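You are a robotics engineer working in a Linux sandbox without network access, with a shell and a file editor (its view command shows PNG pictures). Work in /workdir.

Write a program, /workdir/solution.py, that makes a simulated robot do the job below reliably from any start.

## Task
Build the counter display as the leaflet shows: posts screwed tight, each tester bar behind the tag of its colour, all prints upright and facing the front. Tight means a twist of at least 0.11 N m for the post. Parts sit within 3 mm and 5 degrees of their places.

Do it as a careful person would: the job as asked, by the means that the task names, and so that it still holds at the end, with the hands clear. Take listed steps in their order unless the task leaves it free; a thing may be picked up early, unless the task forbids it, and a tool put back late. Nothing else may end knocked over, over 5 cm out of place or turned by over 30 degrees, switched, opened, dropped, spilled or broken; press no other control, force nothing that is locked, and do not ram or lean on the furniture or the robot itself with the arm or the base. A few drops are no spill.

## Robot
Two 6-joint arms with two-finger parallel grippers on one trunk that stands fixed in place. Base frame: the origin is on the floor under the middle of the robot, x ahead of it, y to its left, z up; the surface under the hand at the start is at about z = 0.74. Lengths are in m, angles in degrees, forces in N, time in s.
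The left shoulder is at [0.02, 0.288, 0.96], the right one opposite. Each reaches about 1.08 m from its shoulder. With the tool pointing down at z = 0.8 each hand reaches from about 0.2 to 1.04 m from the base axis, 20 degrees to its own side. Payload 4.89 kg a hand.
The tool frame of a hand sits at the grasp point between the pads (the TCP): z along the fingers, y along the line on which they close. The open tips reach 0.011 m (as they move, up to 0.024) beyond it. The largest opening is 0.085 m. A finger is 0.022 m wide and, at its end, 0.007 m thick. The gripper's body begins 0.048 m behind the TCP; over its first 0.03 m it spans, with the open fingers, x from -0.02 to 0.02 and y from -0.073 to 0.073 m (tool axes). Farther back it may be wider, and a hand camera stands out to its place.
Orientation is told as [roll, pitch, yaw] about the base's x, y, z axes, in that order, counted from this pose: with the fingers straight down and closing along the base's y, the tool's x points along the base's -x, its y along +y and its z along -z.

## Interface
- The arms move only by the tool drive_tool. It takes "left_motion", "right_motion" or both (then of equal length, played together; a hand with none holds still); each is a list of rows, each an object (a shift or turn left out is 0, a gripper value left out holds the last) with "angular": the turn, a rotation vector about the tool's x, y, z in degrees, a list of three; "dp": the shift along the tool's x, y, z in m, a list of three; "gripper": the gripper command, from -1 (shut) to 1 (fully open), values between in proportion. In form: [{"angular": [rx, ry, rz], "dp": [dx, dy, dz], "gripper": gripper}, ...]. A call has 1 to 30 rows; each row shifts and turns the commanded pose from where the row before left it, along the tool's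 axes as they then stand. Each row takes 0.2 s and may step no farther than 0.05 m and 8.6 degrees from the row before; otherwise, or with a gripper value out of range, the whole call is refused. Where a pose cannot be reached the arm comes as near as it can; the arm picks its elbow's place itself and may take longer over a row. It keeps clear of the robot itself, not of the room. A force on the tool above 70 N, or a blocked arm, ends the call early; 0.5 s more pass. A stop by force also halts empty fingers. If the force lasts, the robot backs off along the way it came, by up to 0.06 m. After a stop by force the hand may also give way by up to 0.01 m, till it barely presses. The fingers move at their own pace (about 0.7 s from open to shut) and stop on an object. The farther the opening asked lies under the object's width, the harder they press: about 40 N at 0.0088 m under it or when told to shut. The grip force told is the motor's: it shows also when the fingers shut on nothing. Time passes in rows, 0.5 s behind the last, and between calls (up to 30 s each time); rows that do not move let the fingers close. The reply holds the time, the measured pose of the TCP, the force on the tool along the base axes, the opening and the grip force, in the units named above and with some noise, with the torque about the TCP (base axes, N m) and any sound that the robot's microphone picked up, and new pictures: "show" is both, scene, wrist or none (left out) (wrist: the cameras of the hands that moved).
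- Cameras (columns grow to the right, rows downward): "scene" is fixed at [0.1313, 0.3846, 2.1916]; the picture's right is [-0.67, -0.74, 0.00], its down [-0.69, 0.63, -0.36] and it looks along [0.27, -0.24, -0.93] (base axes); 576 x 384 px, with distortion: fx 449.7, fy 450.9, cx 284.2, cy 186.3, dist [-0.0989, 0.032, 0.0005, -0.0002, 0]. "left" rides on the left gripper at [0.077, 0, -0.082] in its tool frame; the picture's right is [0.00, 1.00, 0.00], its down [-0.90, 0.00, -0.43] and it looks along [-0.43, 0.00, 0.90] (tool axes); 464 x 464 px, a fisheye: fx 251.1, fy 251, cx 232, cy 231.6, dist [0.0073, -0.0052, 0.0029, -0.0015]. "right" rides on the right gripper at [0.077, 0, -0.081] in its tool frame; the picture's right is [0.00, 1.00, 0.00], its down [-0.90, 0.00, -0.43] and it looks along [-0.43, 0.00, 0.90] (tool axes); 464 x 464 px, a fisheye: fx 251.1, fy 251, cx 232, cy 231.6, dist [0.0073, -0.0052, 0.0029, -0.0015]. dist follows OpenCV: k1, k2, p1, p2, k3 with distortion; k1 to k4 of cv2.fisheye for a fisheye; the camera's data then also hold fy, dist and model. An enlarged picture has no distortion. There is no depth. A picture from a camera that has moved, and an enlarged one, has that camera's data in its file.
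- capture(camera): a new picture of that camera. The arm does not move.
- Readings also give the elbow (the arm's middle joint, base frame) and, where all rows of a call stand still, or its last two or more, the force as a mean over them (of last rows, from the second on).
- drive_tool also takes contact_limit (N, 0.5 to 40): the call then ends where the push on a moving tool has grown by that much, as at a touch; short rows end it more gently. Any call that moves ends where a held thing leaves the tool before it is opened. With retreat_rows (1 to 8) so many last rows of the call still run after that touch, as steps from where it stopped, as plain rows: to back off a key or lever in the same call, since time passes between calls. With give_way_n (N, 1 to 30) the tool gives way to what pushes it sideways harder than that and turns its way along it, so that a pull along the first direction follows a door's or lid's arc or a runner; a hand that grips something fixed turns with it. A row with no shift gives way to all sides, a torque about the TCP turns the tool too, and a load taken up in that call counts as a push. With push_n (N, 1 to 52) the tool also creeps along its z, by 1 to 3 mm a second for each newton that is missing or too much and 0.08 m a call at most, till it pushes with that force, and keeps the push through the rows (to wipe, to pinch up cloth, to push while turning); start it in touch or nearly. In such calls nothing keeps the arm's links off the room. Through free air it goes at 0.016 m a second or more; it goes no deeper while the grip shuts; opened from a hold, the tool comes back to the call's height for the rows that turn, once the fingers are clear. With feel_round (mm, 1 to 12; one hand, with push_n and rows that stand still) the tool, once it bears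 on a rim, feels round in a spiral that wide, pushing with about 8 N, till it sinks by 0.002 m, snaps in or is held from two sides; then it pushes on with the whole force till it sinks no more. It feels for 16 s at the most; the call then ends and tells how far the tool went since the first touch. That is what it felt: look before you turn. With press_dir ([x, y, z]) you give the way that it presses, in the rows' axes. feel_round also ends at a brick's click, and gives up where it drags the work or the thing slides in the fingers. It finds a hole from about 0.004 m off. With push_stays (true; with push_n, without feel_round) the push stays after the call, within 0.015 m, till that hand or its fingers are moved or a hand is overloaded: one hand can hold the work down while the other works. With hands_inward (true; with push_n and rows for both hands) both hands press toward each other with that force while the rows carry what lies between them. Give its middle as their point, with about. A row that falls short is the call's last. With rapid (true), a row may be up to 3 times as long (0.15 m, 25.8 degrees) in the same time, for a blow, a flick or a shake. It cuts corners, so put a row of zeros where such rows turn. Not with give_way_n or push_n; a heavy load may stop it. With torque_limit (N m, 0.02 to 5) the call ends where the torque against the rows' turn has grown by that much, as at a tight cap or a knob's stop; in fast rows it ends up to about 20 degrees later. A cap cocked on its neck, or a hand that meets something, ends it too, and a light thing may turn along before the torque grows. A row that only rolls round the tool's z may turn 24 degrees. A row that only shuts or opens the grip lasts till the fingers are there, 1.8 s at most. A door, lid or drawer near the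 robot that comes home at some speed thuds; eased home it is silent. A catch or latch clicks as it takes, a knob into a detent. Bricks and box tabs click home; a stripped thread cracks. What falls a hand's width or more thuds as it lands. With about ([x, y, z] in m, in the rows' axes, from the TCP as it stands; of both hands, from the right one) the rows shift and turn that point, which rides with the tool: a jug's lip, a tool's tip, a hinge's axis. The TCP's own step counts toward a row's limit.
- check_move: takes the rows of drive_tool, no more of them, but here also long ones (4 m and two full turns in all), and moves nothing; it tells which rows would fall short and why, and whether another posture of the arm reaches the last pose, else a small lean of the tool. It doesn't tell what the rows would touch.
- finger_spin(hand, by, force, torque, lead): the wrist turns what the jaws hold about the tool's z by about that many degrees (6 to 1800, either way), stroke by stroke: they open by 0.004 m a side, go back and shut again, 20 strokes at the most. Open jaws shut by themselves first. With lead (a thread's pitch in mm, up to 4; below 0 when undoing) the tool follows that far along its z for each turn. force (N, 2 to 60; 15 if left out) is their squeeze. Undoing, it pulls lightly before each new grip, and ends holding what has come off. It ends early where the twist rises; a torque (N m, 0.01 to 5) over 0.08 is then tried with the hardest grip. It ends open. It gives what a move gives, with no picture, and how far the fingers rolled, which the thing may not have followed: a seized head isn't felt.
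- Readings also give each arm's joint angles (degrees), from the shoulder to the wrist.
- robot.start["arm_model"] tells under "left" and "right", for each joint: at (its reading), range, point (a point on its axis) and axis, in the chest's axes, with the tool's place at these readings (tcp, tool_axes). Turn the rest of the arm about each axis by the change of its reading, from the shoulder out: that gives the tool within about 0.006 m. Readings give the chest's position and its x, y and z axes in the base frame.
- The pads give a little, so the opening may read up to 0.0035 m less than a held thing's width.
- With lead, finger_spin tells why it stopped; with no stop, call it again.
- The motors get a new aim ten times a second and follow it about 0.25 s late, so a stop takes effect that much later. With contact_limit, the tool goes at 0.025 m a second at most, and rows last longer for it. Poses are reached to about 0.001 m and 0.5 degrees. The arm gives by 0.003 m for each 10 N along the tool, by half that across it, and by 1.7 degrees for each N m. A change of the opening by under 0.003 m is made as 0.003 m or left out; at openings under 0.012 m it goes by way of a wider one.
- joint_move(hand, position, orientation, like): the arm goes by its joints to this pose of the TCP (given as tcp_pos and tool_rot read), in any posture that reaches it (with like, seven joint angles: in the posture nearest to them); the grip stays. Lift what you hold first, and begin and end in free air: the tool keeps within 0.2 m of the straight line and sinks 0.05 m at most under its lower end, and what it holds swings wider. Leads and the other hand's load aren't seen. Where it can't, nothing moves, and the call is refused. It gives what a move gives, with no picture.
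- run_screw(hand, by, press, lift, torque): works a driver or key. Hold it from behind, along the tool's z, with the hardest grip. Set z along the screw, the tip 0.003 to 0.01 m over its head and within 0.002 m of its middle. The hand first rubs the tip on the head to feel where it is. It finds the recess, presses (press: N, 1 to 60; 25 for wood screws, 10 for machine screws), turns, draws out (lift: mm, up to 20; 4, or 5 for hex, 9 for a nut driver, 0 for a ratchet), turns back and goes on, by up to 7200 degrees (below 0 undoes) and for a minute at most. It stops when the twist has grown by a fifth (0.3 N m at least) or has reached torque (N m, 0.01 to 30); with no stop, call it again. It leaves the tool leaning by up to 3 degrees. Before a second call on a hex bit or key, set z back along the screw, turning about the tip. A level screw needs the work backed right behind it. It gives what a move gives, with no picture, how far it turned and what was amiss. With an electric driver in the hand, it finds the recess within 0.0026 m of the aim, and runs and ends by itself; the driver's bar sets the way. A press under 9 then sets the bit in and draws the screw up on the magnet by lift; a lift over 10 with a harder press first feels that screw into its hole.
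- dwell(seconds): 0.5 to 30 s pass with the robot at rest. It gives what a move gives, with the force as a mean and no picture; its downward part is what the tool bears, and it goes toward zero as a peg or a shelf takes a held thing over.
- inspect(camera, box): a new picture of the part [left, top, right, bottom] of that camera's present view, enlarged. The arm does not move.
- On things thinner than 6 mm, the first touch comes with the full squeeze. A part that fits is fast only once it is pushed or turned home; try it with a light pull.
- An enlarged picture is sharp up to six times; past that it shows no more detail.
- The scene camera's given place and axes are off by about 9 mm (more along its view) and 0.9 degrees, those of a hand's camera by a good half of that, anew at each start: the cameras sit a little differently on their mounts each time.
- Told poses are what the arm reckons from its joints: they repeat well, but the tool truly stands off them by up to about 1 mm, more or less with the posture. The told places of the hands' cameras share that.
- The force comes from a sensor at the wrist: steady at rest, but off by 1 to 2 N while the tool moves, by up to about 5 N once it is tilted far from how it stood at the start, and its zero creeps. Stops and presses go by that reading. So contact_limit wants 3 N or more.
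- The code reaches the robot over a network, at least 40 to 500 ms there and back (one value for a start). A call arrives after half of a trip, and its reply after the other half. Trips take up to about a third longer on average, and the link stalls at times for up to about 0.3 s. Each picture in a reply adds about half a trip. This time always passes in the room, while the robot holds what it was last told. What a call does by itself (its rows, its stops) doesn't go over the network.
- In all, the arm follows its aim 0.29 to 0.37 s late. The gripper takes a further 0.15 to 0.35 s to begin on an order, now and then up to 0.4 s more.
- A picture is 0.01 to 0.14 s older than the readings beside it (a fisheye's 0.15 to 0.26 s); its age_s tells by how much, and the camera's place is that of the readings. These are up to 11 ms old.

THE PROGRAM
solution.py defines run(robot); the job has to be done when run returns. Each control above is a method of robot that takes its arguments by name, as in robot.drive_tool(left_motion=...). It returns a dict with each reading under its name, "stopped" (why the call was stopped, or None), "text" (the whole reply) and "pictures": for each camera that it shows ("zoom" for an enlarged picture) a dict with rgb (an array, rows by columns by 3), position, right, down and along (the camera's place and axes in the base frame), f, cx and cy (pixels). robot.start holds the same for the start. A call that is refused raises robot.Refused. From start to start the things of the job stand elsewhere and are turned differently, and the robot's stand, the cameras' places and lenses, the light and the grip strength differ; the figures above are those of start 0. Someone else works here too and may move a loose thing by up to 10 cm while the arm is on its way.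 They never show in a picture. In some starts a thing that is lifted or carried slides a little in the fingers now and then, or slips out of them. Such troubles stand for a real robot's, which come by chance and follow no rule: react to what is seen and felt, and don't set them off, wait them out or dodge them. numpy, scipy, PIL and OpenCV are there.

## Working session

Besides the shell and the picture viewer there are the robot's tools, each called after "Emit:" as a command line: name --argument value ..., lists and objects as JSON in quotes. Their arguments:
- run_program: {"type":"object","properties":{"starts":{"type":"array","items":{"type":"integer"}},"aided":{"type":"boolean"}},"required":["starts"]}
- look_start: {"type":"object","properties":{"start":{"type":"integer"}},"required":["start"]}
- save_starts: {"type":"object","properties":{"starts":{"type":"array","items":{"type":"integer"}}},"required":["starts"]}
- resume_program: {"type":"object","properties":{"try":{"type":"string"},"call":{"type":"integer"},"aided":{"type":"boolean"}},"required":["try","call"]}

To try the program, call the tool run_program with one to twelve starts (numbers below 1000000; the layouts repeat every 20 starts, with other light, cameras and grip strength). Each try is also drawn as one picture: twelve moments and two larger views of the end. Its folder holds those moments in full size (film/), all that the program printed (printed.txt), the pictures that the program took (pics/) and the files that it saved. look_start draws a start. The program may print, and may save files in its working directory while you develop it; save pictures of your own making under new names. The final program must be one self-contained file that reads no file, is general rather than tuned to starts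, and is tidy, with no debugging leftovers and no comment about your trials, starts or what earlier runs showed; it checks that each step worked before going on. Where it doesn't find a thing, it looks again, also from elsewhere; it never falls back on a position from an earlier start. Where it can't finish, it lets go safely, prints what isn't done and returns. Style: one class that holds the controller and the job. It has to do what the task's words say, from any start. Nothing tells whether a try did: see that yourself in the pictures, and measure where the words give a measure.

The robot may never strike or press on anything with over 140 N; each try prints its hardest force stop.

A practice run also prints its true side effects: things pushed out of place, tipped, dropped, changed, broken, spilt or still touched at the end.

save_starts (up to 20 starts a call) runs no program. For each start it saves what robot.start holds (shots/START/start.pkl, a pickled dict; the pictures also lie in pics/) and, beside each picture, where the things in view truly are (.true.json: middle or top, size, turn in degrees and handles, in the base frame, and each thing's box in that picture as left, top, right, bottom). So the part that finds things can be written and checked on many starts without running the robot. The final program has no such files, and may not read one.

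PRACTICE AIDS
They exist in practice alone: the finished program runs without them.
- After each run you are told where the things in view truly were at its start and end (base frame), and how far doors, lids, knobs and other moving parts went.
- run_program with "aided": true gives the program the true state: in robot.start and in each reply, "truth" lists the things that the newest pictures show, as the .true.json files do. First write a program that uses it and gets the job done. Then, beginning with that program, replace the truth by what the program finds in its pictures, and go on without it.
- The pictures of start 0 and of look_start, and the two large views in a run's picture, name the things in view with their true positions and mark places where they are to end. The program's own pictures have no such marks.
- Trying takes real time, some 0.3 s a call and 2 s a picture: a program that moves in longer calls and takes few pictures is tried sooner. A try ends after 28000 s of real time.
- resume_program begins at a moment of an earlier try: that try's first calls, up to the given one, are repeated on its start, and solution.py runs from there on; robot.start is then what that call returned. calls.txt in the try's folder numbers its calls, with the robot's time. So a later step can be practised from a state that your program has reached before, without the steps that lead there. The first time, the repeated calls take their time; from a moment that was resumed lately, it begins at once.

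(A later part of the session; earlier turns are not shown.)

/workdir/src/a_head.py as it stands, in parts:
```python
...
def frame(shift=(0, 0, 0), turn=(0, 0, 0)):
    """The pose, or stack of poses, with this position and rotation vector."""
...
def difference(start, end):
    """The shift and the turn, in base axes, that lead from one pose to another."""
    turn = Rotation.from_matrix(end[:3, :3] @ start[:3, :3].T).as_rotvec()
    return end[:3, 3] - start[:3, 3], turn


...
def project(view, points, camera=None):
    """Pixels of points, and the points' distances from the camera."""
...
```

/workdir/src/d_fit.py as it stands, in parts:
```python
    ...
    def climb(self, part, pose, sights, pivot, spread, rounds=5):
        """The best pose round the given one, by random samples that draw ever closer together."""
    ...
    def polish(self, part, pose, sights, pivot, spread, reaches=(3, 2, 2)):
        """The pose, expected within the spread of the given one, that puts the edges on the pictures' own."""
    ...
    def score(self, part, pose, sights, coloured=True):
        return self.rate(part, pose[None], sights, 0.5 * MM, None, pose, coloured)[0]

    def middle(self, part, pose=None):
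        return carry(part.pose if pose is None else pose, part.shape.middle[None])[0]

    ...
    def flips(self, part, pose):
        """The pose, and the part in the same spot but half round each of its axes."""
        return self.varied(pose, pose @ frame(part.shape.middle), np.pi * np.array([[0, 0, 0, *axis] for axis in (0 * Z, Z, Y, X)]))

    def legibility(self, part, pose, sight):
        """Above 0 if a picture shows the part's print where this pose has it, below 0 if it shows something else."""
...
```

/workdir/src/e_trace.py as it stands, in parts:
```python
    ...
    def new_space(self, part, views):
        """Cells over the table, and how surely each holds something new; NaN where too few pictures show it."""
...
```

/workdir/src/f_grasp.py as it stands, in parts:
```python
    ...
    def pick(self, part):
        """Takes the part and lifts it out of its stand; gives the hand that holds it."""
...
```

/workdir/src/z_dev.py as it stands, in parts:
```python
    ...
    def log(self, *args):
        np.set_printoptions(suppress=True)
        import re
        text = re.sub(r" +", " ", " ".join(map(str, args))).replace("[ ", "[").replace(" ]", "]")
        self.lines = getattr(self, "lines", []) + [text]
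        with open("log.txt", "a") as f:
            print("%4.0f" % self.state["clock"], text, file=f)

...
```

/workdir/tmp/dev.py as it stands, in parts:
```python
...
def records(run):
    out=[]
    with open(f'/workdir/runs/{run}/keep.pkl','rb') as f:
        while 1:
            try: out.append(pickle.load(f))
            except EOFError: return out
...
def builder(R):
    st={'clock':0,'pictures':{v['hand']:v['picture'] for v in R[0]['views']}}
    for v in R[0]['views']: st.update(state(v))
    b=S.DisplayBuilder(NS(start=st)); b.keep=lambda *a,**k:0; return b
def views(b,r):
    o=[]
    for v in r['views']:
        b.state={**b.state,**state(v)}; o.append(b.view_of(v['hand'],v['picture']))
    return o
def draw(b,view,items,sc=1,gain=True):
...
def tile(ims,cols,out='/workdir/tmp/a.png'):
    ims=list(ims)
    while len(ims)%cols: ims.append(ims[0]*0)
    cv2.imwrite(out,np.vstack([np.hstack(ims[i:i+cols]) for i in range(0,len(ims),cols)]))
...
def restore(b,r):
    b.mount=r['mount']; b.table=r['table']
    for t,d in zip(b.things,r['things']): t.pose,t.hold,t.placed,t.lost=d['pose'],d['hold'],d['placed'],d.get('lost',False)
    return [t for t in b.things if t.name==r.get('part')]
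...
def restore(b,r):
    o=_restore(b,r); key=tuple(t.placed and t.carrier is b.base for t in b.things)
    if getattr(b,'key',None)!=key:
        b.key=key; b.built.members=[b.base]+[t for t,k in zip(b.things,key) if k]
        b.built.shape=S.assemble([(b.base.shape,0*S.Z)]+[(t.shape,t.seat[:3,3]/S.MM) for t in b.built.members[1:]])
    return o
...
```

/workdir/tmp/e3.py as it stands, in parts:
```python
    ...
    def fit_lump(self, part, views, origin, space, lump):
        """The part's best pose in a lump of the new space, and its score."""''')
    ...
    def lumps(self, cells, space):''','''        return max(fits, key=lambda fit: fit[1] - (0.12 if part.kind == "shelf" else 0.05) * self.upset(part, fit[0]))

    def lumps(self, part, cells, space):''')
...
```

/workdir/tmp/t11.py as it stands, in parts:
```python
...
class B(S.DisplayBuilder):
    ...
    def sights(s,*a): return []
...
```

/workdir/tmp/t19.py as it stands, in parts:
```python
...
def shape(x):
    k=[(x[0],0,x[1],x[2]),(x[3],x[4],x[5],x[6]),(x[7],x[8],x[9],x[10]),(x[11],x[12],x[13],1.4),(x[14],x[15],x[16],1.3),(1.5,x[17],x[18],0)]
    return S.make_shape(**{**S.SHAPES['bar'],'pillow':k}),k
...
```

```bash
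cd /workdir; grep  "DROP\|TROUBLE\|GIVEN\|trace\|==\|!\|DRAG\|ASIDE\|unmoved\|print" runs/029_start112/log.txt | grep -v "on purpose" | cut -c1-165
```

```text
 216 == cheek
 288  DROP cheek [720.5 187.7 862.4] [0.2 -0. 0.5]
 308  unmoved 333 0.77
 331  trace cheek 0.44 5557 [721. 137.4 764.] [91.7 -1.4 -0.9] | err [0. -0.6 -0.] y91.0 t92
 472 == cheek
 520  DROP cheek [719.9 61.3 935.8] [-0.1 0.4 0.3]
 541  unmoved 360 0.95
 566  trace cheek 0.59 3990 [721.2 60.8 808.4] [0. -0.2 -0.5] | err [0.2 -1.2 -0.6] y-90.0 t0
 648 == post
 702  DROP post [824.4 91. 921.6] [0. -0.1 29.9]
 731  unmoved 347 0.83
 763  trace post 0.60 7049 [714.5 70.2 769.1] [-29.4 -87.5 35.9] | err [0.5 -0.8 0.1] y95.0 t90
1156  TROUBLE the post can't be lined up with its place
1334 == post
1381  DROP post [730.9 -264.3 979.] [0.5 0.2 14.4]
1401  unmoved 360 0.87
1422  trace post 0.60 2068 [730.7 -263.7 865.3] [-0.1 -0.3 -143.5] | err [-0.3 -0.7 0.3] y77.0 t0
1623 == shelf
1666  DROP shelf [653.8 241.5 888.8] [0.2 0.2 72.1]
1687  unmoved 360 0.97
1710  trace shelf 0.65 28951 [653.2 241.4 766.7] [-5.1 -3.7 71.] | err [0.2 -0.6 -0.3] y-19.0 t6
1787 == shelf
1830  DROP shelf [682.8 78.1 922.9] [1.1 0.1 19.5]
1850  unmoved 360 0.98
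1875  trace shelf 0.63 16881 [693. 81.3 800.2] [0.1 -1.5 16.9] | err [1. -0.7 -0.8] y-73.0 t0
1956 == mint tag
2001  DROP mint tag [714.7 -178.6 913.7] [-0. -0.1 0.1]
2022  unmoved 349 1.0
2048  trace mint tag 0.68 1508 [735.1 -207.4 752.4] [-93.1 -42.5 -103.5] | err [-0.9 -0.4 1.4] y138.0 t90
2048  print mint tag [-0.27 -1.77 1.24 -0.19]
2048  TROUBLE no hand can get at the mint tag
2089  unmoved 354 1.0
2114  trace mint tag 0.64 1539 [735.8 -207.3 751.8] [100.6 45.6 -97.2] | err [-0.2 -0.3 0.8] y138.0 t90
2114  print mint tag [1.35 -0.3 -0.3 -1.79]
2114  TROUBLE no hand can get at the mint tag
2155  unmoved 350 1.0
2179  trace mint tag 0.55 1507 [735.8 -207.5 752.1] [97.4 45.6 -100.3] | err [-0.2 -0.5 1.1] y138.0 t90
2179  print mint tag [0.88 -0.3 -0.3 -1.86]
2179  TROUBLE no hand can get at the mint tag
2221  unmoved 350 1.0
2246  trace mint tag 0.51 1500 [735.8 -207.5 751.5] [102.1 46.6 -96.1] | err [-0.2 -0.5 0.5] y138.0 t90
2246  print mint tag [1.56 -0.3 -0.3 -2.17]
2246  TROUBLE no hand can get at the mint tag
2291  unmoved 352 1.0
2316  trace mint tag 0.41 1398 [736.2 -208. 751.7] [100.1 52.8 -100.2] | err [0.2 -1. 0.7] y138.0 t90
2316  print mint tag [1.49 -0.3 -0.3 -1.93]
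2316  TROUBLE no hand can get at the mint tag
2316  GIVEN UP mint tag
2350 == rose tag
2392  DROP rose tag [657.9 -189.2 855.] [-0.1 0.1 -0.5]
2415  unmoved 282 0.98
2446  trace rose tag 0.09 669 [416.6 36.8 830.1] [-85.9 -30.7 33.1] | err [-264.4 264.8 59.1] y-34.0 t90
2495  trace rose tag 0.46 562 [681. -228.4 772.1] [43.6 -98.9 -99.1] | err [0. -0.4 1.1] y-34.0 t90
2495  print rose tag [-0.87 -0.52 0.16 -0.5]
2495  DRAG rose tag right [11. 11. 0.] [0.35 -0.35 -0.87]
2538  TROUBLE no hand could take the rose tag where it lay
2556  unmoved 325 0.89
2580  trace rose tag 0.38 1712 [685.7 -222.8 771.5] [77.8 42.6 14.2] | err [-0.3 -0.8 0.5] y-142.0 t90
2580  print rose tag [2.49 -0.29 -0.3 -0.7]
2580  DRAG rose tag right [-6. 14. 0.] [0.35 -0.35 -0.87]
2618  TROUBLE no hand could take the rose tag where it lay
2636  unmoved 305 0.95
2660  trace rose tag 0.55 3310 [684.6 -208.4 751.1] [37. 88.8 -32.8] | err [-0.4 -0.4 0.1] y-134.0 t90
2660  print rose tag [0.72 -0.2 -0.3 -1.68]
2660  TROUBLE no hand can get at the rose tag
2703  unmoved 309 0.93
2726  trace rose tag 0.46 3629 [684.8 -208.7 752.4] [35.7 86.7 -32.9] | err [-0.2 -0.7 1.4] y-134.0 t90
2726  print rose tag [2.61 -0.3 -0.3 -1.71]
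2726  TROUBLE no hand can get at the rose tag
2773  unmoved 308 0.94
2797  trace rose tag 0.43 3579 [684.6 -208.6 751.6] [36.9 84.6 -33.3] | err [-0.4 -0.6 0.6] y-134.0 t90
2797  print rose tag [2.21 -0.3 -0.3 -1.68]
2797  TROUBLE no hand can get at the rose tag
2797  GIVEN UP rose tag
2831 == charcoal tag
2870  DROP charcoal tag [685.2 -106.6 894.2] [-0.2 0.4 -0.3]
2893  unmoved 359 0.78
2917  trace charcoal tag 0.23 199 [367.5 44.6 877.9] [-64.1 159. 6.7] | err [-317.5 252.6 126.9] y-134.0 t90
2965  trace charcoal tag 0.11 142 [351.1 182.9 755.6] [3.7 -0.8 19.1] | err [-333.9 390.9 4.6] y-134.0 t90
3009  trace charcoal tag 0.17 87 [425. -167.4 939.3] [-82. -37. 30.7] | err [-260. 40.6 188.3] y-134.0 t90
3167  TROUBLE nowhere
3193  unmoved 360 0.77
3212  trace charcoal tag 0.17 355 [373.1 6.4 918.9] [28.3 8.9 30.7] | err [-311.9 214.4 167.9] y-134.0 t90
3258  trace charcoal tag 0.15 185 [351.7 227.1 755.3] [7.8 6.5 -6.8] | err [-333.3 435.1 4.3] y-134.0 t90
3303  trace charcoal tag 0.12 93 [351.6 -164.8 924.9] [-3. -3.9 -35.1] | err [-333.4 43.2 173.9] y-134.0 t90
3415  TROUBLE the jaws didn't close on the charcoal tag
3440  unmoved 360 0.8
3466  trace charcoal tag 0.37 4795 [540.4 -286.5 775.1] [-9.9 -107.1 -140.4] | err [-143.6 -77.5 24.1] y-133.0 t90
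3466  print charcoal tag [-0.15 -0.17 -0.3 0.36]
3501  TROUBLE the jaws didn't close on the charcoal tag
3501  GIVEN UP charcoal tag
3506 == oat tag
3550  DROP oat tag [727. -171. 919.6] [0. 0.2 -0.1]
3574  unmoved 269 0.55
3598  trace oat tag 0.40 1184 [733.9 -215.3 762.1] [-17.9 -83.8 6.6] | err [-0.1 0.7 5.1] y83.0 t90
3598  print oat tag [-0.14 0.63 -0.72 -0.29]
3780  TROUBLE the oat tag doesn't sit in its place
3808  unmoved 310 0.66
3832  trace oat tag 0.21 3016 [701.6 -262.1 851.3] [-53.9 -0.8 0.9] | err [17.6 -53.1 100.3] y-133.0 t90
3876  trace oat tag 0.62 346 [735.3 -85.3 866.7] [-0.3 -0.2 -14.9] | err [0.3 -1.3 1.7] y-104.0 t0
3876  print oat tag [0.45 -0.3 -0.3 -0.32]
3942  print oat tag [0.8 -0.75 -0.75 -0.77]
3978  print oat tag [0.71 -1.55 -1.56 -1.57]
3978 == mint bar
4027  DROP mint bar [694.8 44. 842.9] [-0.2 0.2 0.1]
4050  unmoved 255 0.98
4081  trace mint bar 0.55 3998 [697.7 43.6 810.6] [-0.1 -6.1 -0.6] | err [2.7 -1.4 0.6] y-90.0 t90
4081  print mint bar [-0.98 -1.08 -1.23 -1.36]
4155  TROUBLE the mint bar doesn't sit in its place
4182  unmoved 255 0.99
4213  trace mint bar 0.63 5045 [696.2 46.5 817.6] [7.1 0.1 -0.1] | err [0.2 -0.5 0.6] y-90.0 t90
4213  print mint bar [-1.14 -1.64 -1.63 -1.46]
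4271  print mint bar [0.56 -1.09 -1.16 -0.64]
4271 == rose bar
4322  DROP rose bar [695.9 -84.5 877.1] [0.3 0.3 -0.3]
4345  unmoved 255 0.98
4369  trace rose bar 0.55 3769 [696.4 -85. 812.5] [-0.1 -0.7 0.5] | err [0.4 0. 2.5] y-89.0 t90
4369  print rose bar [0.45 -2.46 -1.69 -2.49]
4435  print rose bar [0.21 -3.27 -2.93 -3.44]
4435 == charcoal bar
4477  DROP charcoal bar [702.5 -273.1 860.5] [-0.1 0.1 -0.5]
4500  unmoved 255 0.81
4524  trace charcoal bar 0.13 630 [709.4 -300.6 760.1] [69.9 -22.2 -14.1] | err [-0.6 -25.6 -20.9] y-90.0 t76
4572  trace charcoal bar 0.11 373 [437.8 66.8 847.] [133.8 48.5 25.2] | err [-257.2 22.8 37.] y-90.0 t90
4621  trace charcoal bar 0.38 149 [709.6 -275.2 783.1] [-0.1 13.8 -0.3] | err [-0.4 -0.2 2.1] y-90.0 t76
4621  print charcoal bar [0.76 -2.24 -1.24 -1.93]
4679  print charcoal bar [0.49 -3.45 -2.41 -2.73]
4679 == oat bar
4727  unmoved 255 0.02
4758  unmoved 255 0.01
4790  unmoved 255 0.02
4821  unmoved 255 0.01
4833  TROUBLE the oat bar isn't seen clearly from near by
4852  unmoved 255 0.02
4880  unmoved 255 0.01
4911  unmoved 255 0.01
4942  unmoved 255 0.02
4983  unmoved 255 0.01
4995  TROUBLE the oat bar isn't seen clearly from near by
5015  unmoved 255 0.01
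5048  unmoved 255 0.03
5079  unmoved 255 0.01
5111  unmoved 255 0.02
5139  unmoved 255 0.02
5151  TROUBLE the oat bar isn't seen clearly from near by
5171  unmoved 255 0.01
5200  unmoved 255 0.01
5240  unmoved 255 0.01
5272  unmoved 255 0.02
5304  unmoved 255 0.02
5310  TROUBLE the oat bar isn't seen clearly from near by
5332  unmoved 255 0.01
5364  unmoved 255 0.01
5404  unmoved 255 0.03
5436  unmoved 255 0.02
5464  unmoved 255 0.02
5471  TROUBLE the oat bar isn't seen clearly from near by
5471  GIVEN UP oat bar
5478 == header
5518  DROP header [857.4 -152.1 1049.] [-0.3 -0. 7.4]
5540  unmoved 360 0.95
5564  trace header 0.63 12059 [919.7 -156.4 748.] [-4.7 96.8 4.2] | err [-0.3 -1.4 -1.] y-84.0 t97
5564  plan header right cost 11.3 ASIDE width 0.012 along [0.97 0.26 0.] [-31. -6. 6.]
5614  !cramped right
5622  !cramped right
5627  TROUBLE no free way for the right hand
5627  !cramped right
5634  !cramped right
5738  print oat tag [0.88 -2.26 -2.27 -2.29]
5744  print mint bar [0.55 -2.32 -2.51 -1.41]
5751  print rose bar [0.15 -3.93 -3.84 -3.98]
5766  print charcoal bar [0.55 -4.36 -3.27 -3.32]
```

```bash
cd /workdir; grep  "DROP\|TROUBLE\|GIVEN\|trace\|==\|!\|DRAG\|ASIDE\|print" runs/029_start113/log.txt | grep -v "on purpose" | cut -c1-165
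```

```text
 209 == cheek
 286  DROP cheek [670.4 115.6 843.4] [0. -0.2 0.1]
 333  trace cheek 0.46 4190 [670.8 115.6 795.1] [-0.1 0.5 0.3] | err [0.8 -0.4 -1.9] y-90.0 t0
 538  TROUBLE the cheek doesn't go into its seat
 668 == cheek
 716  DROP cheek [637.6 266.9 861.4] [0.2 0.1 -6.1]
 794 == post
 844  !stop right stopped in row 8 (right hand): the held thing left the tool; [0.134 0.516 -0.028] [0.001 0.005 0.498] [0.6376, -0.4288, 1.0464] [-0.1, -15.0, 32.0]
 844  TROUBLE the post has left the fingers
1062 == post
1108  DROP post [557.7 -442.3 942.1] [-0.3 -0.1 -152.3]
1314 == shelf
1362  DROP shelf [567.2 238.2 880.3] [0.2 -0. 59.8]
1409  trace shelf 0.68 18148 [565.6 273. 765.4] [-4. -5.1 81.1] | err [0.6 0. -0.6] y-9.0 t6
1504 == shelf
1547  DROP shelf [645.4 248.6 876.1] [-5.4 2.4 -51.]
1597  trace shelf 0.69 24738 [642.2 243.2 768.2] [0.1 0.9 -47.8] | err [-0.8 -0.8 -0.8] y-138.0 t0
1648  !stop right stopped in row 5 (right hand): the held thing left the tool; [0.009 -0.241 0.052] [0.004 -0.008 0.771] [0.6447, 0.2219, 0.8828] [0.5, 0.0, 46.2]
1648  TROUBLE the shelf has left the fingers
1700  trace shelf 0.72 25162 [641.7 245.5 767.9] [-0.6 -0.7 -47.2] | err [-0.3 -0.5 -1.1] y-138.0 t0
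1781 == mint tag
1843  DROP mint tag [614.1 41.9 852.9] [0.2 0.1 0.3]
1901  trace mint tag 0.74 855 [630.4 43.7 794.1] [-5.9 -91. -5.2] | err [0.4 -0.3 -0.9] y-98.0 t90
1901  print mint tag [-0.15 -2.09 1.8 -0.3]
2004  print mint tag [0.88 -2.1 -1.96 -3.89]
2004 == rose tag
2050  DROP rose tag [596.5 -375.3 856.2] [0.1 0.2 0.4]
2100  trace rose tag 0.62 321 [609.9 -376.1 764.9] [-0.7 87.8 -0.1] | err [-0.1 -0.1 2.9] y-90.0 t90
2100  print rose tag [2.86 -0.3 -0.16 -2.7]
2200  print rose tag [0.88 -3.16 -3.02 -5.56]
2200 == charcoal tag
2255  DROP charcoal tag [599.8 -210.2 878.5] [0.1 0.1 0.6]
2307  trace charcoal tag 0.63 455 [596.3 -184.6 758.] [26.6 -86.3 -26.6] | err [0.3 -0.6 2.] y90.0 t90
2307  print charcoal tag [-0.16 -1.88 -2.56 -0.29]
2347  !advance stopped in row 16 (left hand): the force on the tool changed by as much as was asked; the commanded pose now lies on the row's line, as far along as t
2348  !advance stopped in row 1 (left hand): the force on the tool changed by as much as was asked; the commanded pose now lies on the row's line, as far along as th
2351  TROUBLE the left hand met something on its way to the charcoal tag
2404  trace charcoal tag 0.57 435 [596.1 -185. 758.5] [27.2 -87. -27.5] | err [0.1 -1. 2.5] y90.0 t90
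2404  print charcoal tag [-0. -1.69 -2.7 -0.3]
2507  print charcoal tag [-0.33 -1.69 -2.7 -0.3]
2507  TROUBLE the charcoal tag doesn't sit in its place
2692  print charcoal tag [1.21 -2.4 -1.39 -0.03]
2692 == oat tag
2735  DROP oat tag [687.6 -86.5 915.9] [0. 0.2 -0.2]
2885  TROUBLE nowhere
3036  TROUBLE nowhere
3036  GIVEN UP oat tag
3083  print mint tag [0.54 -2.98 -2.84 -4.77]
3099  print rose tag [0.93 -4.04 -3.9 -6.44]
3116  print charcoal tag [0.38 -3.61 -2.6 -1.24]
3116 == mint bar
3161  DROP mint bar [603.1 -244.7 876.6] [-0.4 0.3 0.]
3212  trace mint bar 0.32 6539 [612.2 -228.7 777.2] [94.8 24.9 136.3] | err [-1.8 0.3 8.2] y-90.0 t22
3256  trace mint bar 0.12 137 [604.8 -175.3 1007.] [1.3 -89.5 0.2] | err [-9.2 53.7 238.] y-90.0 t22
3302  trace mint bar 0.25 122 [619.6 -165.4 773.8] [-0.1 93.6 -6.5] | err [5.6 63.6 4.8] y-90.0 t22
3302  print mint bar [-1.94 -3.24 -1.93 -2.96]
3351  TROUBLE the jaws didn't close on the mint bar
3403  trace mint bar 0.34 12179 [641.5 -231.2 777.4] [101.6 -26.7 -120.2] | err [18.5 -1.2 9.4] y-93.0 t22
3403  print mint bar [-2.17 -0.44 -1.14 -0.84]
3439  TROUBLE the jaws didn't close on the mint bar
3484  trace mint bar 0.42 19673 [600.8 -228.5 770.4] [135.5 11.3 116.6] | err [4.8 0.5 0.4] y-95.0 t9
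3484  print mint bar [-3.46 -1.56 -3.6 -2.59]
3484  DRAG mint bar right [11. 11. 0.] [0. 0. -1.]
3524  TROUBLE no hand could take the mint bar where it lay
3572  trace mint bar 0.37 18688 [602.6 -220.6 779.] [-22.9 96. -16.] | err [1.6 7.4 9.] y-90.0 t8
3572  print mint bar [-3.83 -2.85 -2.56 -2.56]
3603  !advance stopped in row 13 (right hand): the force on the tool changed by as much as was asked; the commanded pose now lies on the row's line, as far along as 
3604  !advance stopped in row 3 (right hand): the force on the tool changed by as much as was asked; the commanded pose now lies on the row's line, as far along as t
3607  TROUBLE the right hand met something on its way to the mint bar
3653  trace mint bar 0.36 19237 [603.2 -218.6 777.9] [-5.7 98.5 -7.7] | err [0.2 -2.6 6.9] y-91.0 t3
3653  print mint bar [1.28 -3.19 -2.51 -2.06]
3653  plan mint bar right cost 10.1 ASIDE width 0.061 along [0.97 0.26 0.] [-10. 25. 30.]
3708  TROUBLE the mint bar can't be passed to the left hand
3708  GIVEN UP mint bar
3717 == rose bar
3792  DROP rose bar [669.3 -172. 918.4] [-0.1 0.1 -0.3]
3842  trace rose bar 0.41 10295 [654. -195.8 799.6] [-127.3 14.2 -54.4] | err [6. -8.8 12.6] y-82.0 t42
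3842  print rose bar [-1.67 -2.65 -1.8 -2.06]
3918  trace rose bar 0.40 10009 [652.1 -186.7 787.2] [-113.5 27.2 -83.7] | err [4.1 0.3 0.2] y-82.0 t42
3918  print rose bar [-3.18 -1.79 -2.24 -2.62]
3953  !stop right stopped in row 6 (right hand): the held thing left the tool; [-0.001 0.008 0.] [0.004 0.004 -0.004] [0.657, -0.2038, 0.8035] [-11.1, 27.2, -79.1]
3953  TROUBLE the rose bar has left the fingers
4002  trace rose bar 0.45 7875 [618.2 -178.4 792.8] [42.7 90.4 47.3] | err [0.2 -2.4 4.8] y-90.0 t56
4002  print rose bar [0.78 -3.24 -3.17 -1.56]
4038  !stop right stopped in row 6 (right hand): the held thing left the tool; [0.001 0.001 -0.] [0.003 0.002 -0.001] [0.6202, -0.1733, 0.8517] [-6.8, 41.8, -89.0]
4038  TROUBLE the rose bar has left the fingers
4085  trace rose bar 0.39 5195 [594.8 -177.9 793.7] [43. 87.4 46.2] | err [0.8 -0.9 4.7] y-90.0 t57
4085  print rose bar [0.96 -2.72 -2.82 -1.74]
4172  trace rose bar 0.36 5232 [594.4 -177.2 791.6] [45. 83.1 44.5] | err [0.4 -0.2 2.6] y-90.0 t57
4172  print rose bar [1.15 -2.01 -2.86 -1.53]
4295  print rose bar [0.28 -3.91 -4.72 -3.2]
4324  print mint tag [-0.04 -3.52 -3.38 -5.31]
4340  print rose tag [0.69 -4.97 -4.83 -7.37]
4356  print charcoal tag [0.61 -3.99 -2.98 -1.62]
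4372  print rose bar [0.04 -4.95 -5.51 -4.04]
4372 == charcoal bar
4524  TROUBLE the charcoal bar isn't seen clearly from near by
4681  TROUBLE the charcoal bar isn't seen clearly from near by
4837  TROUBLE the charcoal bar isn't seen clearly from near by
4837  GIVEN UP charcoal bar
4844 == oat bar
4891  DROP oat bar [718.9 -84.7 944.] [-0.1 -0.1 0.3]
4941  trace oat bar 0.51 2459 [719.3 -81.9 872.5] [-1.9 -0.8 -1.1] | err [0.3 -1.9 2.5] y-91.0 t90
4941  print oat bar [-0.47 -2. -1.67 -1.96]
5024  TROUBLE the oat bar doesn't sit in its place
5077  trace oat bar 0.53 2822 [719.1 -82.4 878.8] [5.2 -0. 0.1] | err [0.1 -1.4 2.8] y-90.0 t90
5077  print oat bar [-0.68 -1.76 -1.86 -1.67]
5154  print oat bar [0.55 -1.82 -2.01 -1.47]
5154 == header
5211  DROP header [836. -269.7 1017.5] [-5.3 -1.6 74.6]
5259  trace header 0.59 11729 [835.3 -269.2 807.7] [0.3 0.1 63.6] | err [-0.7 -1.2 1.7] y-27.0 t0
```

```bash
cd /workdir; cat > tmp/lg <<'EOF'
#!/bin/bash
# lg run t0 t1
awk -v a=$2 -v b=$3 '$1+0>=a && $1+0<=b' /workdir/runs/$1/log.txt | cut -c1-${4:-150}
EOF
chmod +x tmp/lg; tmp/lg 029_start112 763 1200; echo; tmp/lg 029_start112 4679 4800
```

```text
 763  trace post 0.60 7049 [714.5 70.2 769.1] [-29.4 -87.5 35.9] | err [0.5 -0.8 0.1] y95.0 t90
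 763  plan post right cost 5.3 width 0.022 along [-0.97 0. -0.26] [22. 0. 168.]
 805  follow post 0.64 [-0.7 -0.6 1.9] [-0. 0.3 -0.2] | err [-0.2 -1.4 2.1] y95.0 t90
 812  shut right 0.0221 44.3 [-1.1, 0.4, 2.1]
 824  hold post 0.57 [2.9 2.5 2.4] [0.3 -0.1 -0.1] | err [0.1 0.4 1.8] y-106.0 t0
 824  follow base 0.18 [-2.1 -1.3 1.1] [-0.2 0.1 0.] | err [-1.6 -1.7 1.5] y-90.0 t0
 852  search base 0.60 [743.2 -20.6 755.] [0.1 0.1 -0.2]
 878  hold post 0.54 [-0. 0.3 -0.5] [0.7 -0.4 -0.] | err [-0.3 -0. 0.9] y-107.0 t1
 878  follow base 0.18 [-1.6 -0.2 1.4] [-0.1 0.1 0.1] | err [-1.4 -0.8 0.3] y-90.0 t0
 906  search base 0.59 [743.3 -20.8 754.9] [-0. 0.1 -0.2]
 932  hold post 0.54 [1. 0.8 0.3] [0.5 -0.3 0.] | err [0.6 0.4 1.3] y-107.0 t1
 932  follow base 0.16 [-0.8 0.6 1.2] [0.1 0.1 0.4] | err [-0.5 -0.3 0.1] y-90.0 t0
 962  search base 0.61 [743.1 -20.9 754.9] [-0. 0.1 -0.3]
 990  hold post 0.55 [0.5 0.9 -0.] [0.7 -0.4 0.] | err [-0.2 -0.4 1.8] y-107.0 t1
 990  follow base 0.22 [-1.3 0.4 1.3] [0.1 0.1 0.2] | err [-1.2 -0.5 0.2] y-90.0 t0
1019  search base 0.60 [743. -20.8 755.] [0. 0. -0.2]
1048  hold post 0.56 [-0. 1. 0.2] [0.4 -0.3 -0.1] | err [-0.4 -0. 1.3] y-107.0 t1
1048  follow base 0.23 [-1.2 1.2 0.8] [0.1 0.1 0.1] | err [-1.2 0.4 -0.2] y-90.0 t0
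1077  search base 0.59 [743.1 -20.8 754.8] [-0. 0.1 -0.3]
1106  hold post 0.57 [0.6 0.3 -0.6] [1.3 -0.7 -0.] | err [-0.6 -1.2 1.3] y-107.0 t2
1106  follow base 0.23 [-2.1 0.2 2.] [-0. 0.1 -0.1] | err [-1.9 -0.6 0.7] y-90.0 t0
1134  search base 0.59 [743.1 -20.9 754.9] [-0. 0.1 -0.2]
1156  TROUBLE the post can't be lined up with its place
1165  hold post 0.58 [2.5 0.2 0.5] [0. -0.6 0.1] | err [0.7 -0.3 2.] y-167.0 t1
1165  follow base 0.47 [-0.3 1.3 0.9] [0.1 0.1 -0.1] | err [-0.2 0.4 -0.2] y-90.0 t0
1174  peck [0. 0.] [-0.1 -0.3 1.1] [-1.4, 0.8, 4.0]
1182  follow base 0.61 [-0.6 -0.6 -0.1] [0.1 -0.1 0.2] | err [-0.8 -0.2 -0.3] y-90.0 t0
1182  seated post 0.58 0.34 [0.7 0.2 6.5] [-0.1 0.3 -0.] | err [0.6 -0.6 0.8] y-167.0 t0
1198  follow post 0.57 [-0.2 -0.3 -1.5] [-0.1 -0.1 0.1] | err [1.6 -0.5 -0.9] y-167.0 t0

4679  follow shelf 0.66 [-0.7 0.7 -0.5] [0.1 -0.1 -0.2] | err [-1.4 -0.3 1.4] y-90.0 t0
4679  seated charcoal bar 0.60 0.21 [2.1 1.1 11.9] [0.4 -0.5 -0.2] | err [-1.2 -1.3 1.8] y-89.0 t90
4679  print charcoal bar [0.49 -3.45 -2.41 -2.73]
4679 == oat bar
4696  plan oat bar right cost 0.1 width 0.021 along [0. -0. -1.] [0. 0. 68.]
4708  follow oat bar 0.07 [-0.2 0.1 -0.5] [0. 0. 0.3] | err [70.5 5.9 25.8] y-90.0 t171
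4727  unmoved 255 0.02
4727  plan oat bar right cost 0.3 width 0.021 along [0. -0.26 -0.97] [0. 4. 68.]
4739  follow oat bar 0.06 [-0.3 0. -0.8] [0. -0. 0.] | err [70.4 5.8 25.5] y-90.0 t171
4758  unmoved 255 0.01
4758  plan oat bar right cost 0.4 width 0.021 along [0. -0. -1.] [0. 0. 68.]
4770  follow oat bar 0.06 [-0.2 0.1 -0.5] [-0. 0. 0.4] | err [70.5 6. 25.9] y-90.0 t171
4790  unmoved 255 0.02
4790  plan oat bar right cost 0.6 width 0.021 along [0. -0. -1.] [0. 0. 72.]
```

```bash
cd /workdir/tmp; cat > t48.py <<'EOF'
from dev import *
def cases(run):
    """(before, again, first close views) of each trace"""
    R=records(run); out=[]
    for i,r in enumerate(R):
        if r['name']=='again':
            overs=[]
            for q in R[i+1:]:
                if q['name']!='over': break
                overs.append(q)
            out.append((R[i-1],r,overs))
    return R,out
def pic(v,n=330):
    im=v['picture']['rgb'][...,::-1]; im=np.clip(im*(200/np.percentile(im,97)),0,255).astype(np.uint8)
    return cv2.resize(im,(n,n))[::-1,::-1].copy()
if __name__=='__main__':
    R,C=cases(sys.argv[1]); ims=[]
    for t in map(float,sys.argv[2:]):
        be,ag,ov=[c for c in C if c[1]['clock']<=t+1][-1]
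        ims+=[pic(v) for v in (ov[0]['views'] if ov else ag['views']+ag['views'][:1])][:4]
    tile(ims,4)
EOF
python t48.py 029_start113 3212 3484 3842 4085
```

```text
(no output)
```

View /workdir/tmp/a.png

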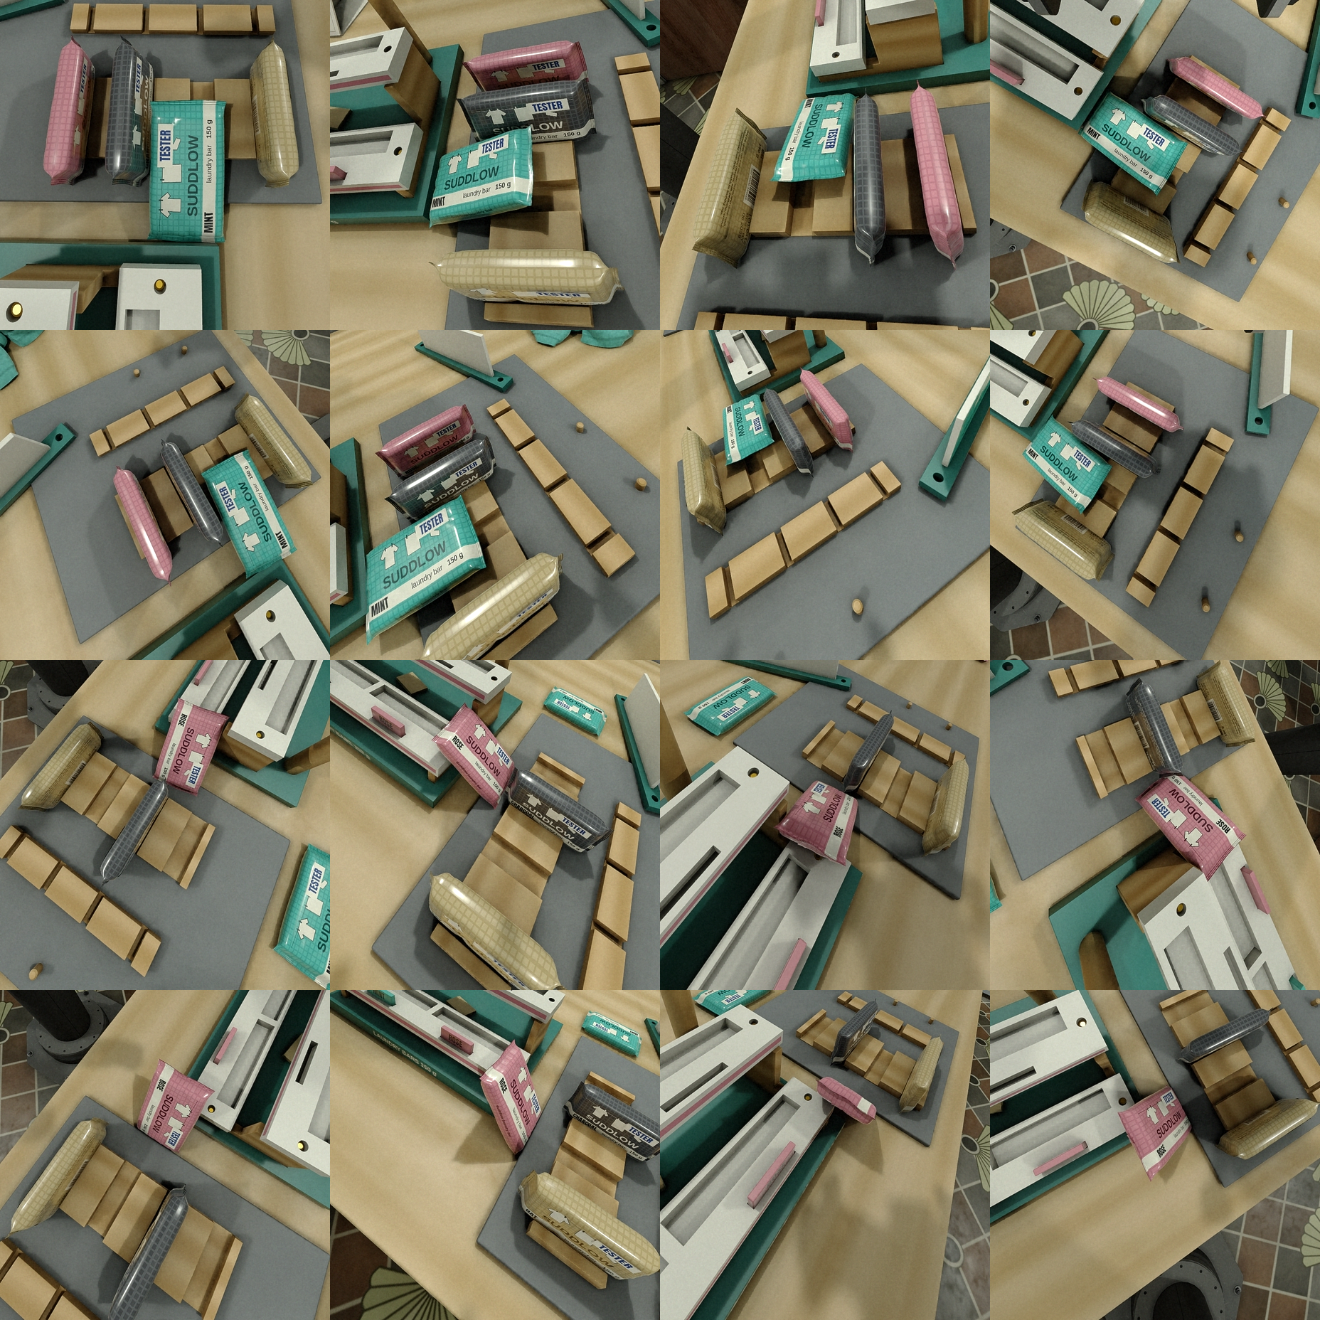

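```bash
cd /workdir/tmp; cat > t49.py <<'EOF'
from t48 import *
from scipy.spatial.transform import Rotation
NAMES=dict(cheek="stepped cheek", post="post", shelf="display shelf", tag="scent tag", bar="tester soap bar", header="header sign")
def prepared(run,pick=lambda name,clock:True):
    R,C=cases(run); b=builder(R); b.log=lambda *a:0; last=None
    for be,ag,ov in C:
        if not ov or not pick(ag['part'],ag['clock']): continue
        P=[p for p in restore(b,ag) if p.lost and not p.placed]
        if not P: continue
        p=P[0]; p.doubts=[]
        p.before=NS(pose=be['pose'],area=be['area'],views=views(b,be)); A=views(b,ag)
        cells,space=b.new_space(p,A); L=b.lumps(p,cells,space)
        known=[b.middle(q) for q in b.things if q.kind==p.kind and q is not p and q.pose is not None]
        T=[t for q in [ag]+ov for t in q['truth'] if t['name']==NAMES[p.kind] and min([np.linalg.norm(t['centre']-k) for k in known]+[9])>.012]
        if not T or not L: continue
        t=min(T,key=lambda t:np.linalg.norm(t['centre']-b.middle(p)))
        lump=min(L,key=lambda l:np.linalg.norm(l-t['centre'],axis=1).min()-1e-7*len(l))
        o=min(ov,key=lambda o:np.linalg.norm(o['area'].reshape(2,2).mean(1)-t['centre'][:2]))
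        if np.linalg.norm(o['area'].reshape(2,2).mean(1)-t['centre'][:2])>.08: continue
        if last is not None and last[0]==p.name and np.linalg.norm(last[1]-t['centre'])<.002: continue
        last=p.name,np.array(t['centre'])
        yield b,p,views(b,o),cells,space,lump,t,ag['clock']
if __name__=='__main__':
    ims=[]
    for run in sys.argv[2:]:
        for b,p,V,cells,space,lump,t,clock in prepared(run,lambda n,c:sys.argv[1] in n):
            t0=time.time(); pose,s=b.fit_lump(p,V,cells[0,0,0],space,lump)
            pr=np.array([sum(b.legibility(p,q,x) for x in b.sights(V,p)) for q in b.flips(p,pose)],float) if p.kind in S.PRINTS else ''
            print(run[-3:],int(clock),p.name,'%.2f'%s,((b.middle(p,pose)-t['centre'])*1e3).round(1),'tilt',t['tilt'],'%.0fs'%(time.time()-t0),pr,flush=True)
            ims+=[cv2.resize(draw(b,v,[(p,pose)],2),(400,400),interpolation=cv2.INTER_AREA) for v in V[:1]]
    tile(ims[:12],4)
EOF
python t49.py bar 029_start113 > o1.txt & python t49.py bar 029_start112 028_start101 > o2.txt; wait; cat o1.txt o2.txt
```

```text
113 3185 mint bar 0.31 [-2.2  3.4  4.2] tilt 22 27s [-1.54 -3.89 -1.13 -2.89]
113 3816 rose bar 0.43 [ 1.4 -3.3  4.4] tilt 42 26s [ 0.41 -3.09 -2.8  -1.8 ]
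113 3975 rose bar 0.44 [ 0.2 -2.5  4.5] tilt 56 28s [ 0.73 -3.03 -2.91 -1.41]
113 4060 rose bar 0.39 [ 0.7 -1.   4.9] tilt 57 29s [ 0.9  -2.39 -2.53 -1.6 ]
113 4915 oat bar 0.51 [ 0.3 -1.8  2.9] tilt 90 28s [-0.44 -1.73 -1.38 -1.69]
113 5052 oat bar 0.53 [ 0.1 -1.4  2.9] tilt 90 28s [-0.68 -1.56 -1.58 -1.36]
112 4050 mint bar 0.56 [ 2.9 -1.   1. ] tilt 90 27s [-0.78 -0.73 -0.71 -1.13]
112 4182 mint bar 0.63 [ 0.2 -0.3  0.5] tilt 90 26s [-1.15 -1.31 -1.27 -1.24]
112 4344 rose bar 0.55 [ 0.1 -0.   2.4] tilt 90 27s [ 0.33 -2.22 -1.44 -1.92]
112 4500 charcoal bar 0.38 [-0.4 -0.1  2. ] tilt 76 28s [ 0.77 -1.89 -0.97 -1.62]
101 2790 mint bar 0.59 [-0.   1.6  2. ] tilt 90 27s [-0.19 -1.93 -2.04 -1.22]
101 3028 mint bar 0.55 [-0.7  0.9  0.2] tilt 90 28s [-0.11 -1.76 -1.26 -1.47]
101 3202 rose bar 0.57 [1.7 1.6 1.6] tilt 90 27s [ 0.   -1.35  0.   -0.78]
101 3337 rose bar 0.58 [-0.6  0.6  1. ] tilt 90 25s [-1.56 -2.18 -1.62 -1.85]
101 3495 charcoal bar 0.46 [-0.9 -0.3 -0.8] tilt 136 26s [ 0.39 -3.57 -2.35 -4.26]
101 3803 oat bar 0.52 [ 0.5  0.9 -0. ] tilt 90 25s [-1.9  -1.81 -2.03 -1.73]
```

```bash
cd /workdir/tmp; cat > t50.py <<'EOF'
from t49 import *
ims=[];out=[]
for b,p,V,cells,space,lump,t,clock in prepared('029_start113',lambda n,c:'bar' in n and c<4100):
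    pose,s=b.fit_lump(p,V,cells[0,0,0],space,lump); print(s,((b.middle(p,pose)-t['centre'])*1e3).round(1),t)
    for v in V[:3]:
        im=draw(b,v,[(p,pose)],2); c=S.project(v,np.array(t['centre'])[None])[0][0]; c=np.clip((im.shape[0]-2*c).astype(int),200,im.shape[0]-200)
        ims.append(im[c[1]-200:c[1]+200,c[0]-200:c[0]+200])
    if len(ims)>=9: break
tile(ims,3)
EOF
python t50.py
```

```text
0.31158163096099556 [-2.2  3.4  4.2] {'name': 'tester soap bar', 'centre': [0.614, -0.229, 0.769], 'size': [0.115, 0.061, 0.021], 'yaw': -90.0, 'tilt': 22, 'foot_top_z': [0.738, 0.8]}
0.4314655864360393 [ 1.4 -3.3  4.4] {'name': 'tester soap bar', 'centre': [0.648, -0.187, 0.787], 'size': [0.115, 0.061, 0.021], 'yaw': -82.0, 'tilt': 42, 'foot_top_z': [0.741, 0.833]}
0.43824102841372986 [ 0.2 -2.5  4.5] {'name': 'tester soap bar', 'centre': [0.618, -0.176, 0.788], 'size': [0.115, 0.061, 0.021], 'yaw': -90.0, 'tilt': 56, 'foot_top_z': [0.735, 0.842]}
```

View /workdir/tmp/a.png

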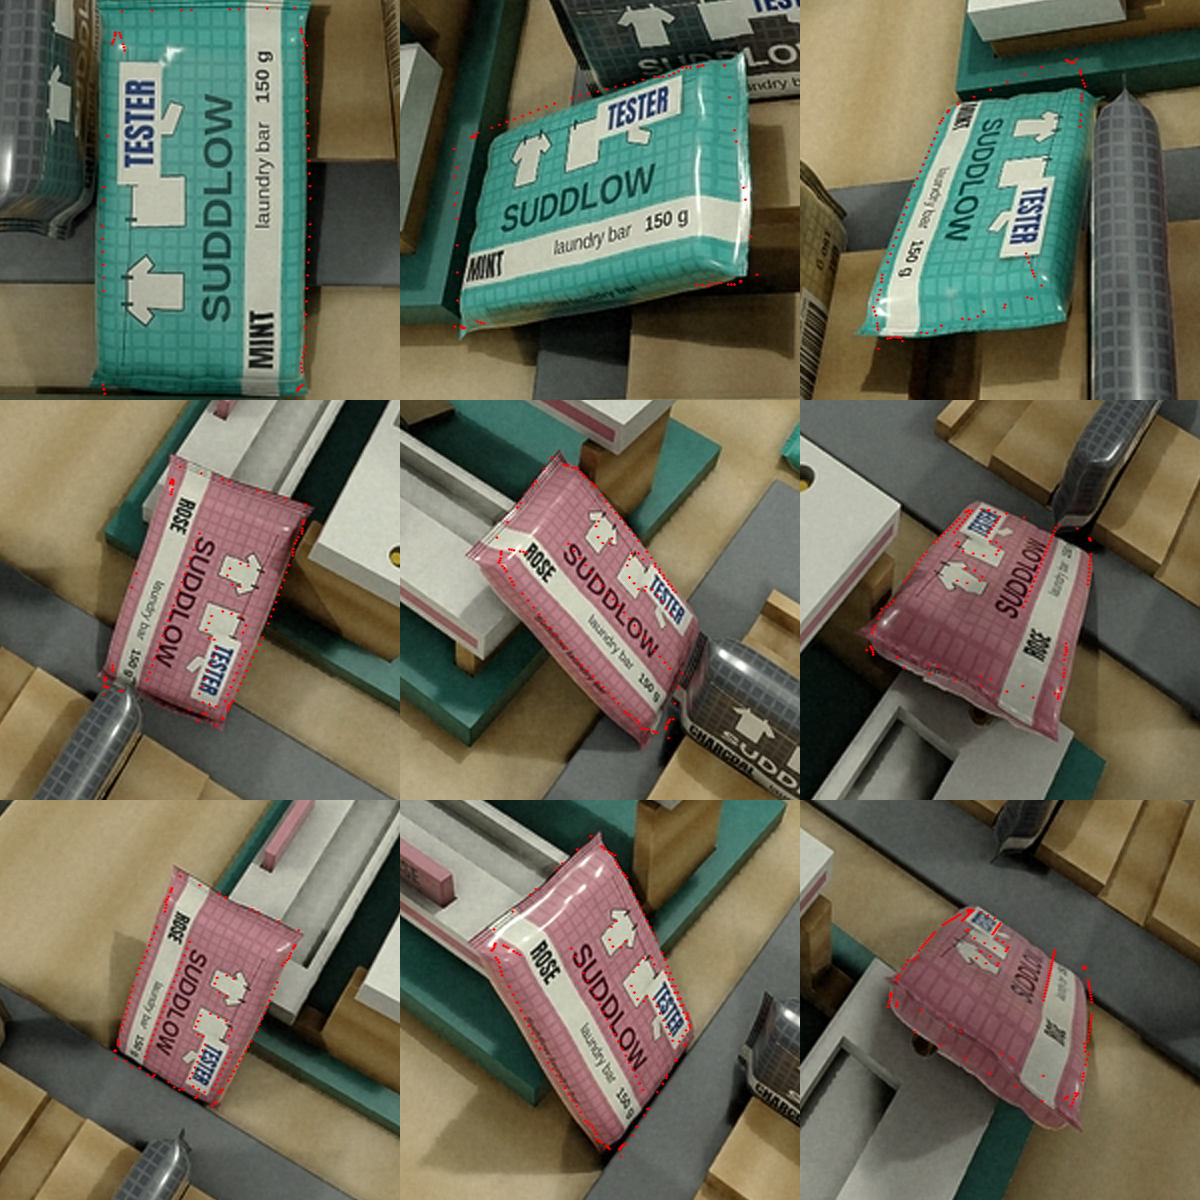

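```bash
cd /workdir/tmp; cat > t51.py <<'EOF'
from t49 import *
for b,p,V,cells,space,lump,t,clock in prepared('029_start113',lambda n,c:'bar' in n and c<4100):
    pose,s=b.fit_lump(p,V,cells[0,0,0],space,lump); si=b.sights(V,p)
    e=lambda q:((b.middle(p,q)-t['centre'])*1e3).round(1)
    print(clock,s,e(pose),b.score(p,pose,si),np.ravel(b.terms))
    for k in range(3):
        t0=time.time(); res=[]
        for f in b.flips(p,pose):
            q=b.climb(p,f,si,S.frame(b.middle(p,f)),[.005]*3+[.15]*3,6)
            q=b.polish(p,q,si,S.frame(b.middle(p,q)),np.array([.002]*3+[.03]*3))
            res.append((b.score(p,q,si),q,np.ravel(b.terms)))
        s,q,te=max(res,key=lambda r:r[0]); print('  ',round(s,2),e(q),te,np.degrees(S.difference(pose,q)[1]),'%.1f'%(time.time()-t0)); pose=q
EOF
python t51.py
```

```text
3185.4 0.31158163096099556 [-2.2  3.4  4.2] 0.3323537775793628 [0.41 0.64 0.81 0.21]
   0.35 [-3.4 -0.5  3.8] [0.4  0.79 0.8  0.21] [-51.31  61.67 160.08] 2.9
   0.36 [-3.6 -0.7  3.6] [0.42 0.78 0.79 0.21] [ 0.66  0.79 -0.15] 2.9
   0.39 [ 5.6  1.4 -0.6] [0.42 0.89 0.85 0.21] [  11.38 -145.47   59.71] 2.8
3816.6 0.4046288539497182 [ 1.  -4.2  5.8] 0.4094434695792046 [0.53 0.51 0.89 0.19]
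   0.43 [ 1.4 -3.6  4.6] [0.56 0.52 0.89 0.19] [ 1.3  -0.19 -0.47] 3.0
   0.44 [ 1.4 -3.4  4.4] [0.54 0.59 0.89 0.26] [  19.19 -130.96 -120.89] 2.9
   0.43 [ 1.5 -3.3  4.3] [0.53 0.59 0.89 0.26] [-0.16  0.26 -0.25] 2.8
3975.7 0.44365976218425884 [ 0.2 -2.4  4.7] 0.4465023625996071 [0.59 0.45 0.96 0.29]
   0.45 [ 0.2 -2.4  4.6] [0.6  0.43 0.96 0.29] [-0.12 -0.43 -0.39] 3.0
   0.44 [ 0.1 -2.4  4.5] [0.59 0.43 0.96 0.29] [-0.1  -0.37 -0.25] 2.8
   0.44 [ 0.1 -2.4  4.3] [0.59 0.44 0.96 0.29] [0.28 0.85 0.4 ] 2.7
4060.1 0.39493225887964906 [ 0.7 -0.4  3.4] 0.3974568597537234 [0.57 0.32 0.98 0.25]
   0.4 [ 0.8 -0.7  4.2] [0.55 0.38 0.98 0.25] [-0.51  1.08  1.64] 2.7
   0.39 [ 0.6 -0.7  4.8] [0.55 0.37 0.98 0.25] [-0.5   0.67  0.11] 2.8
   0.38 [ 0.8 -0.8  3.7] [0.54 0.35 0.98 0.25] [ 0.07 -1.15 -0.49] 2.9
```

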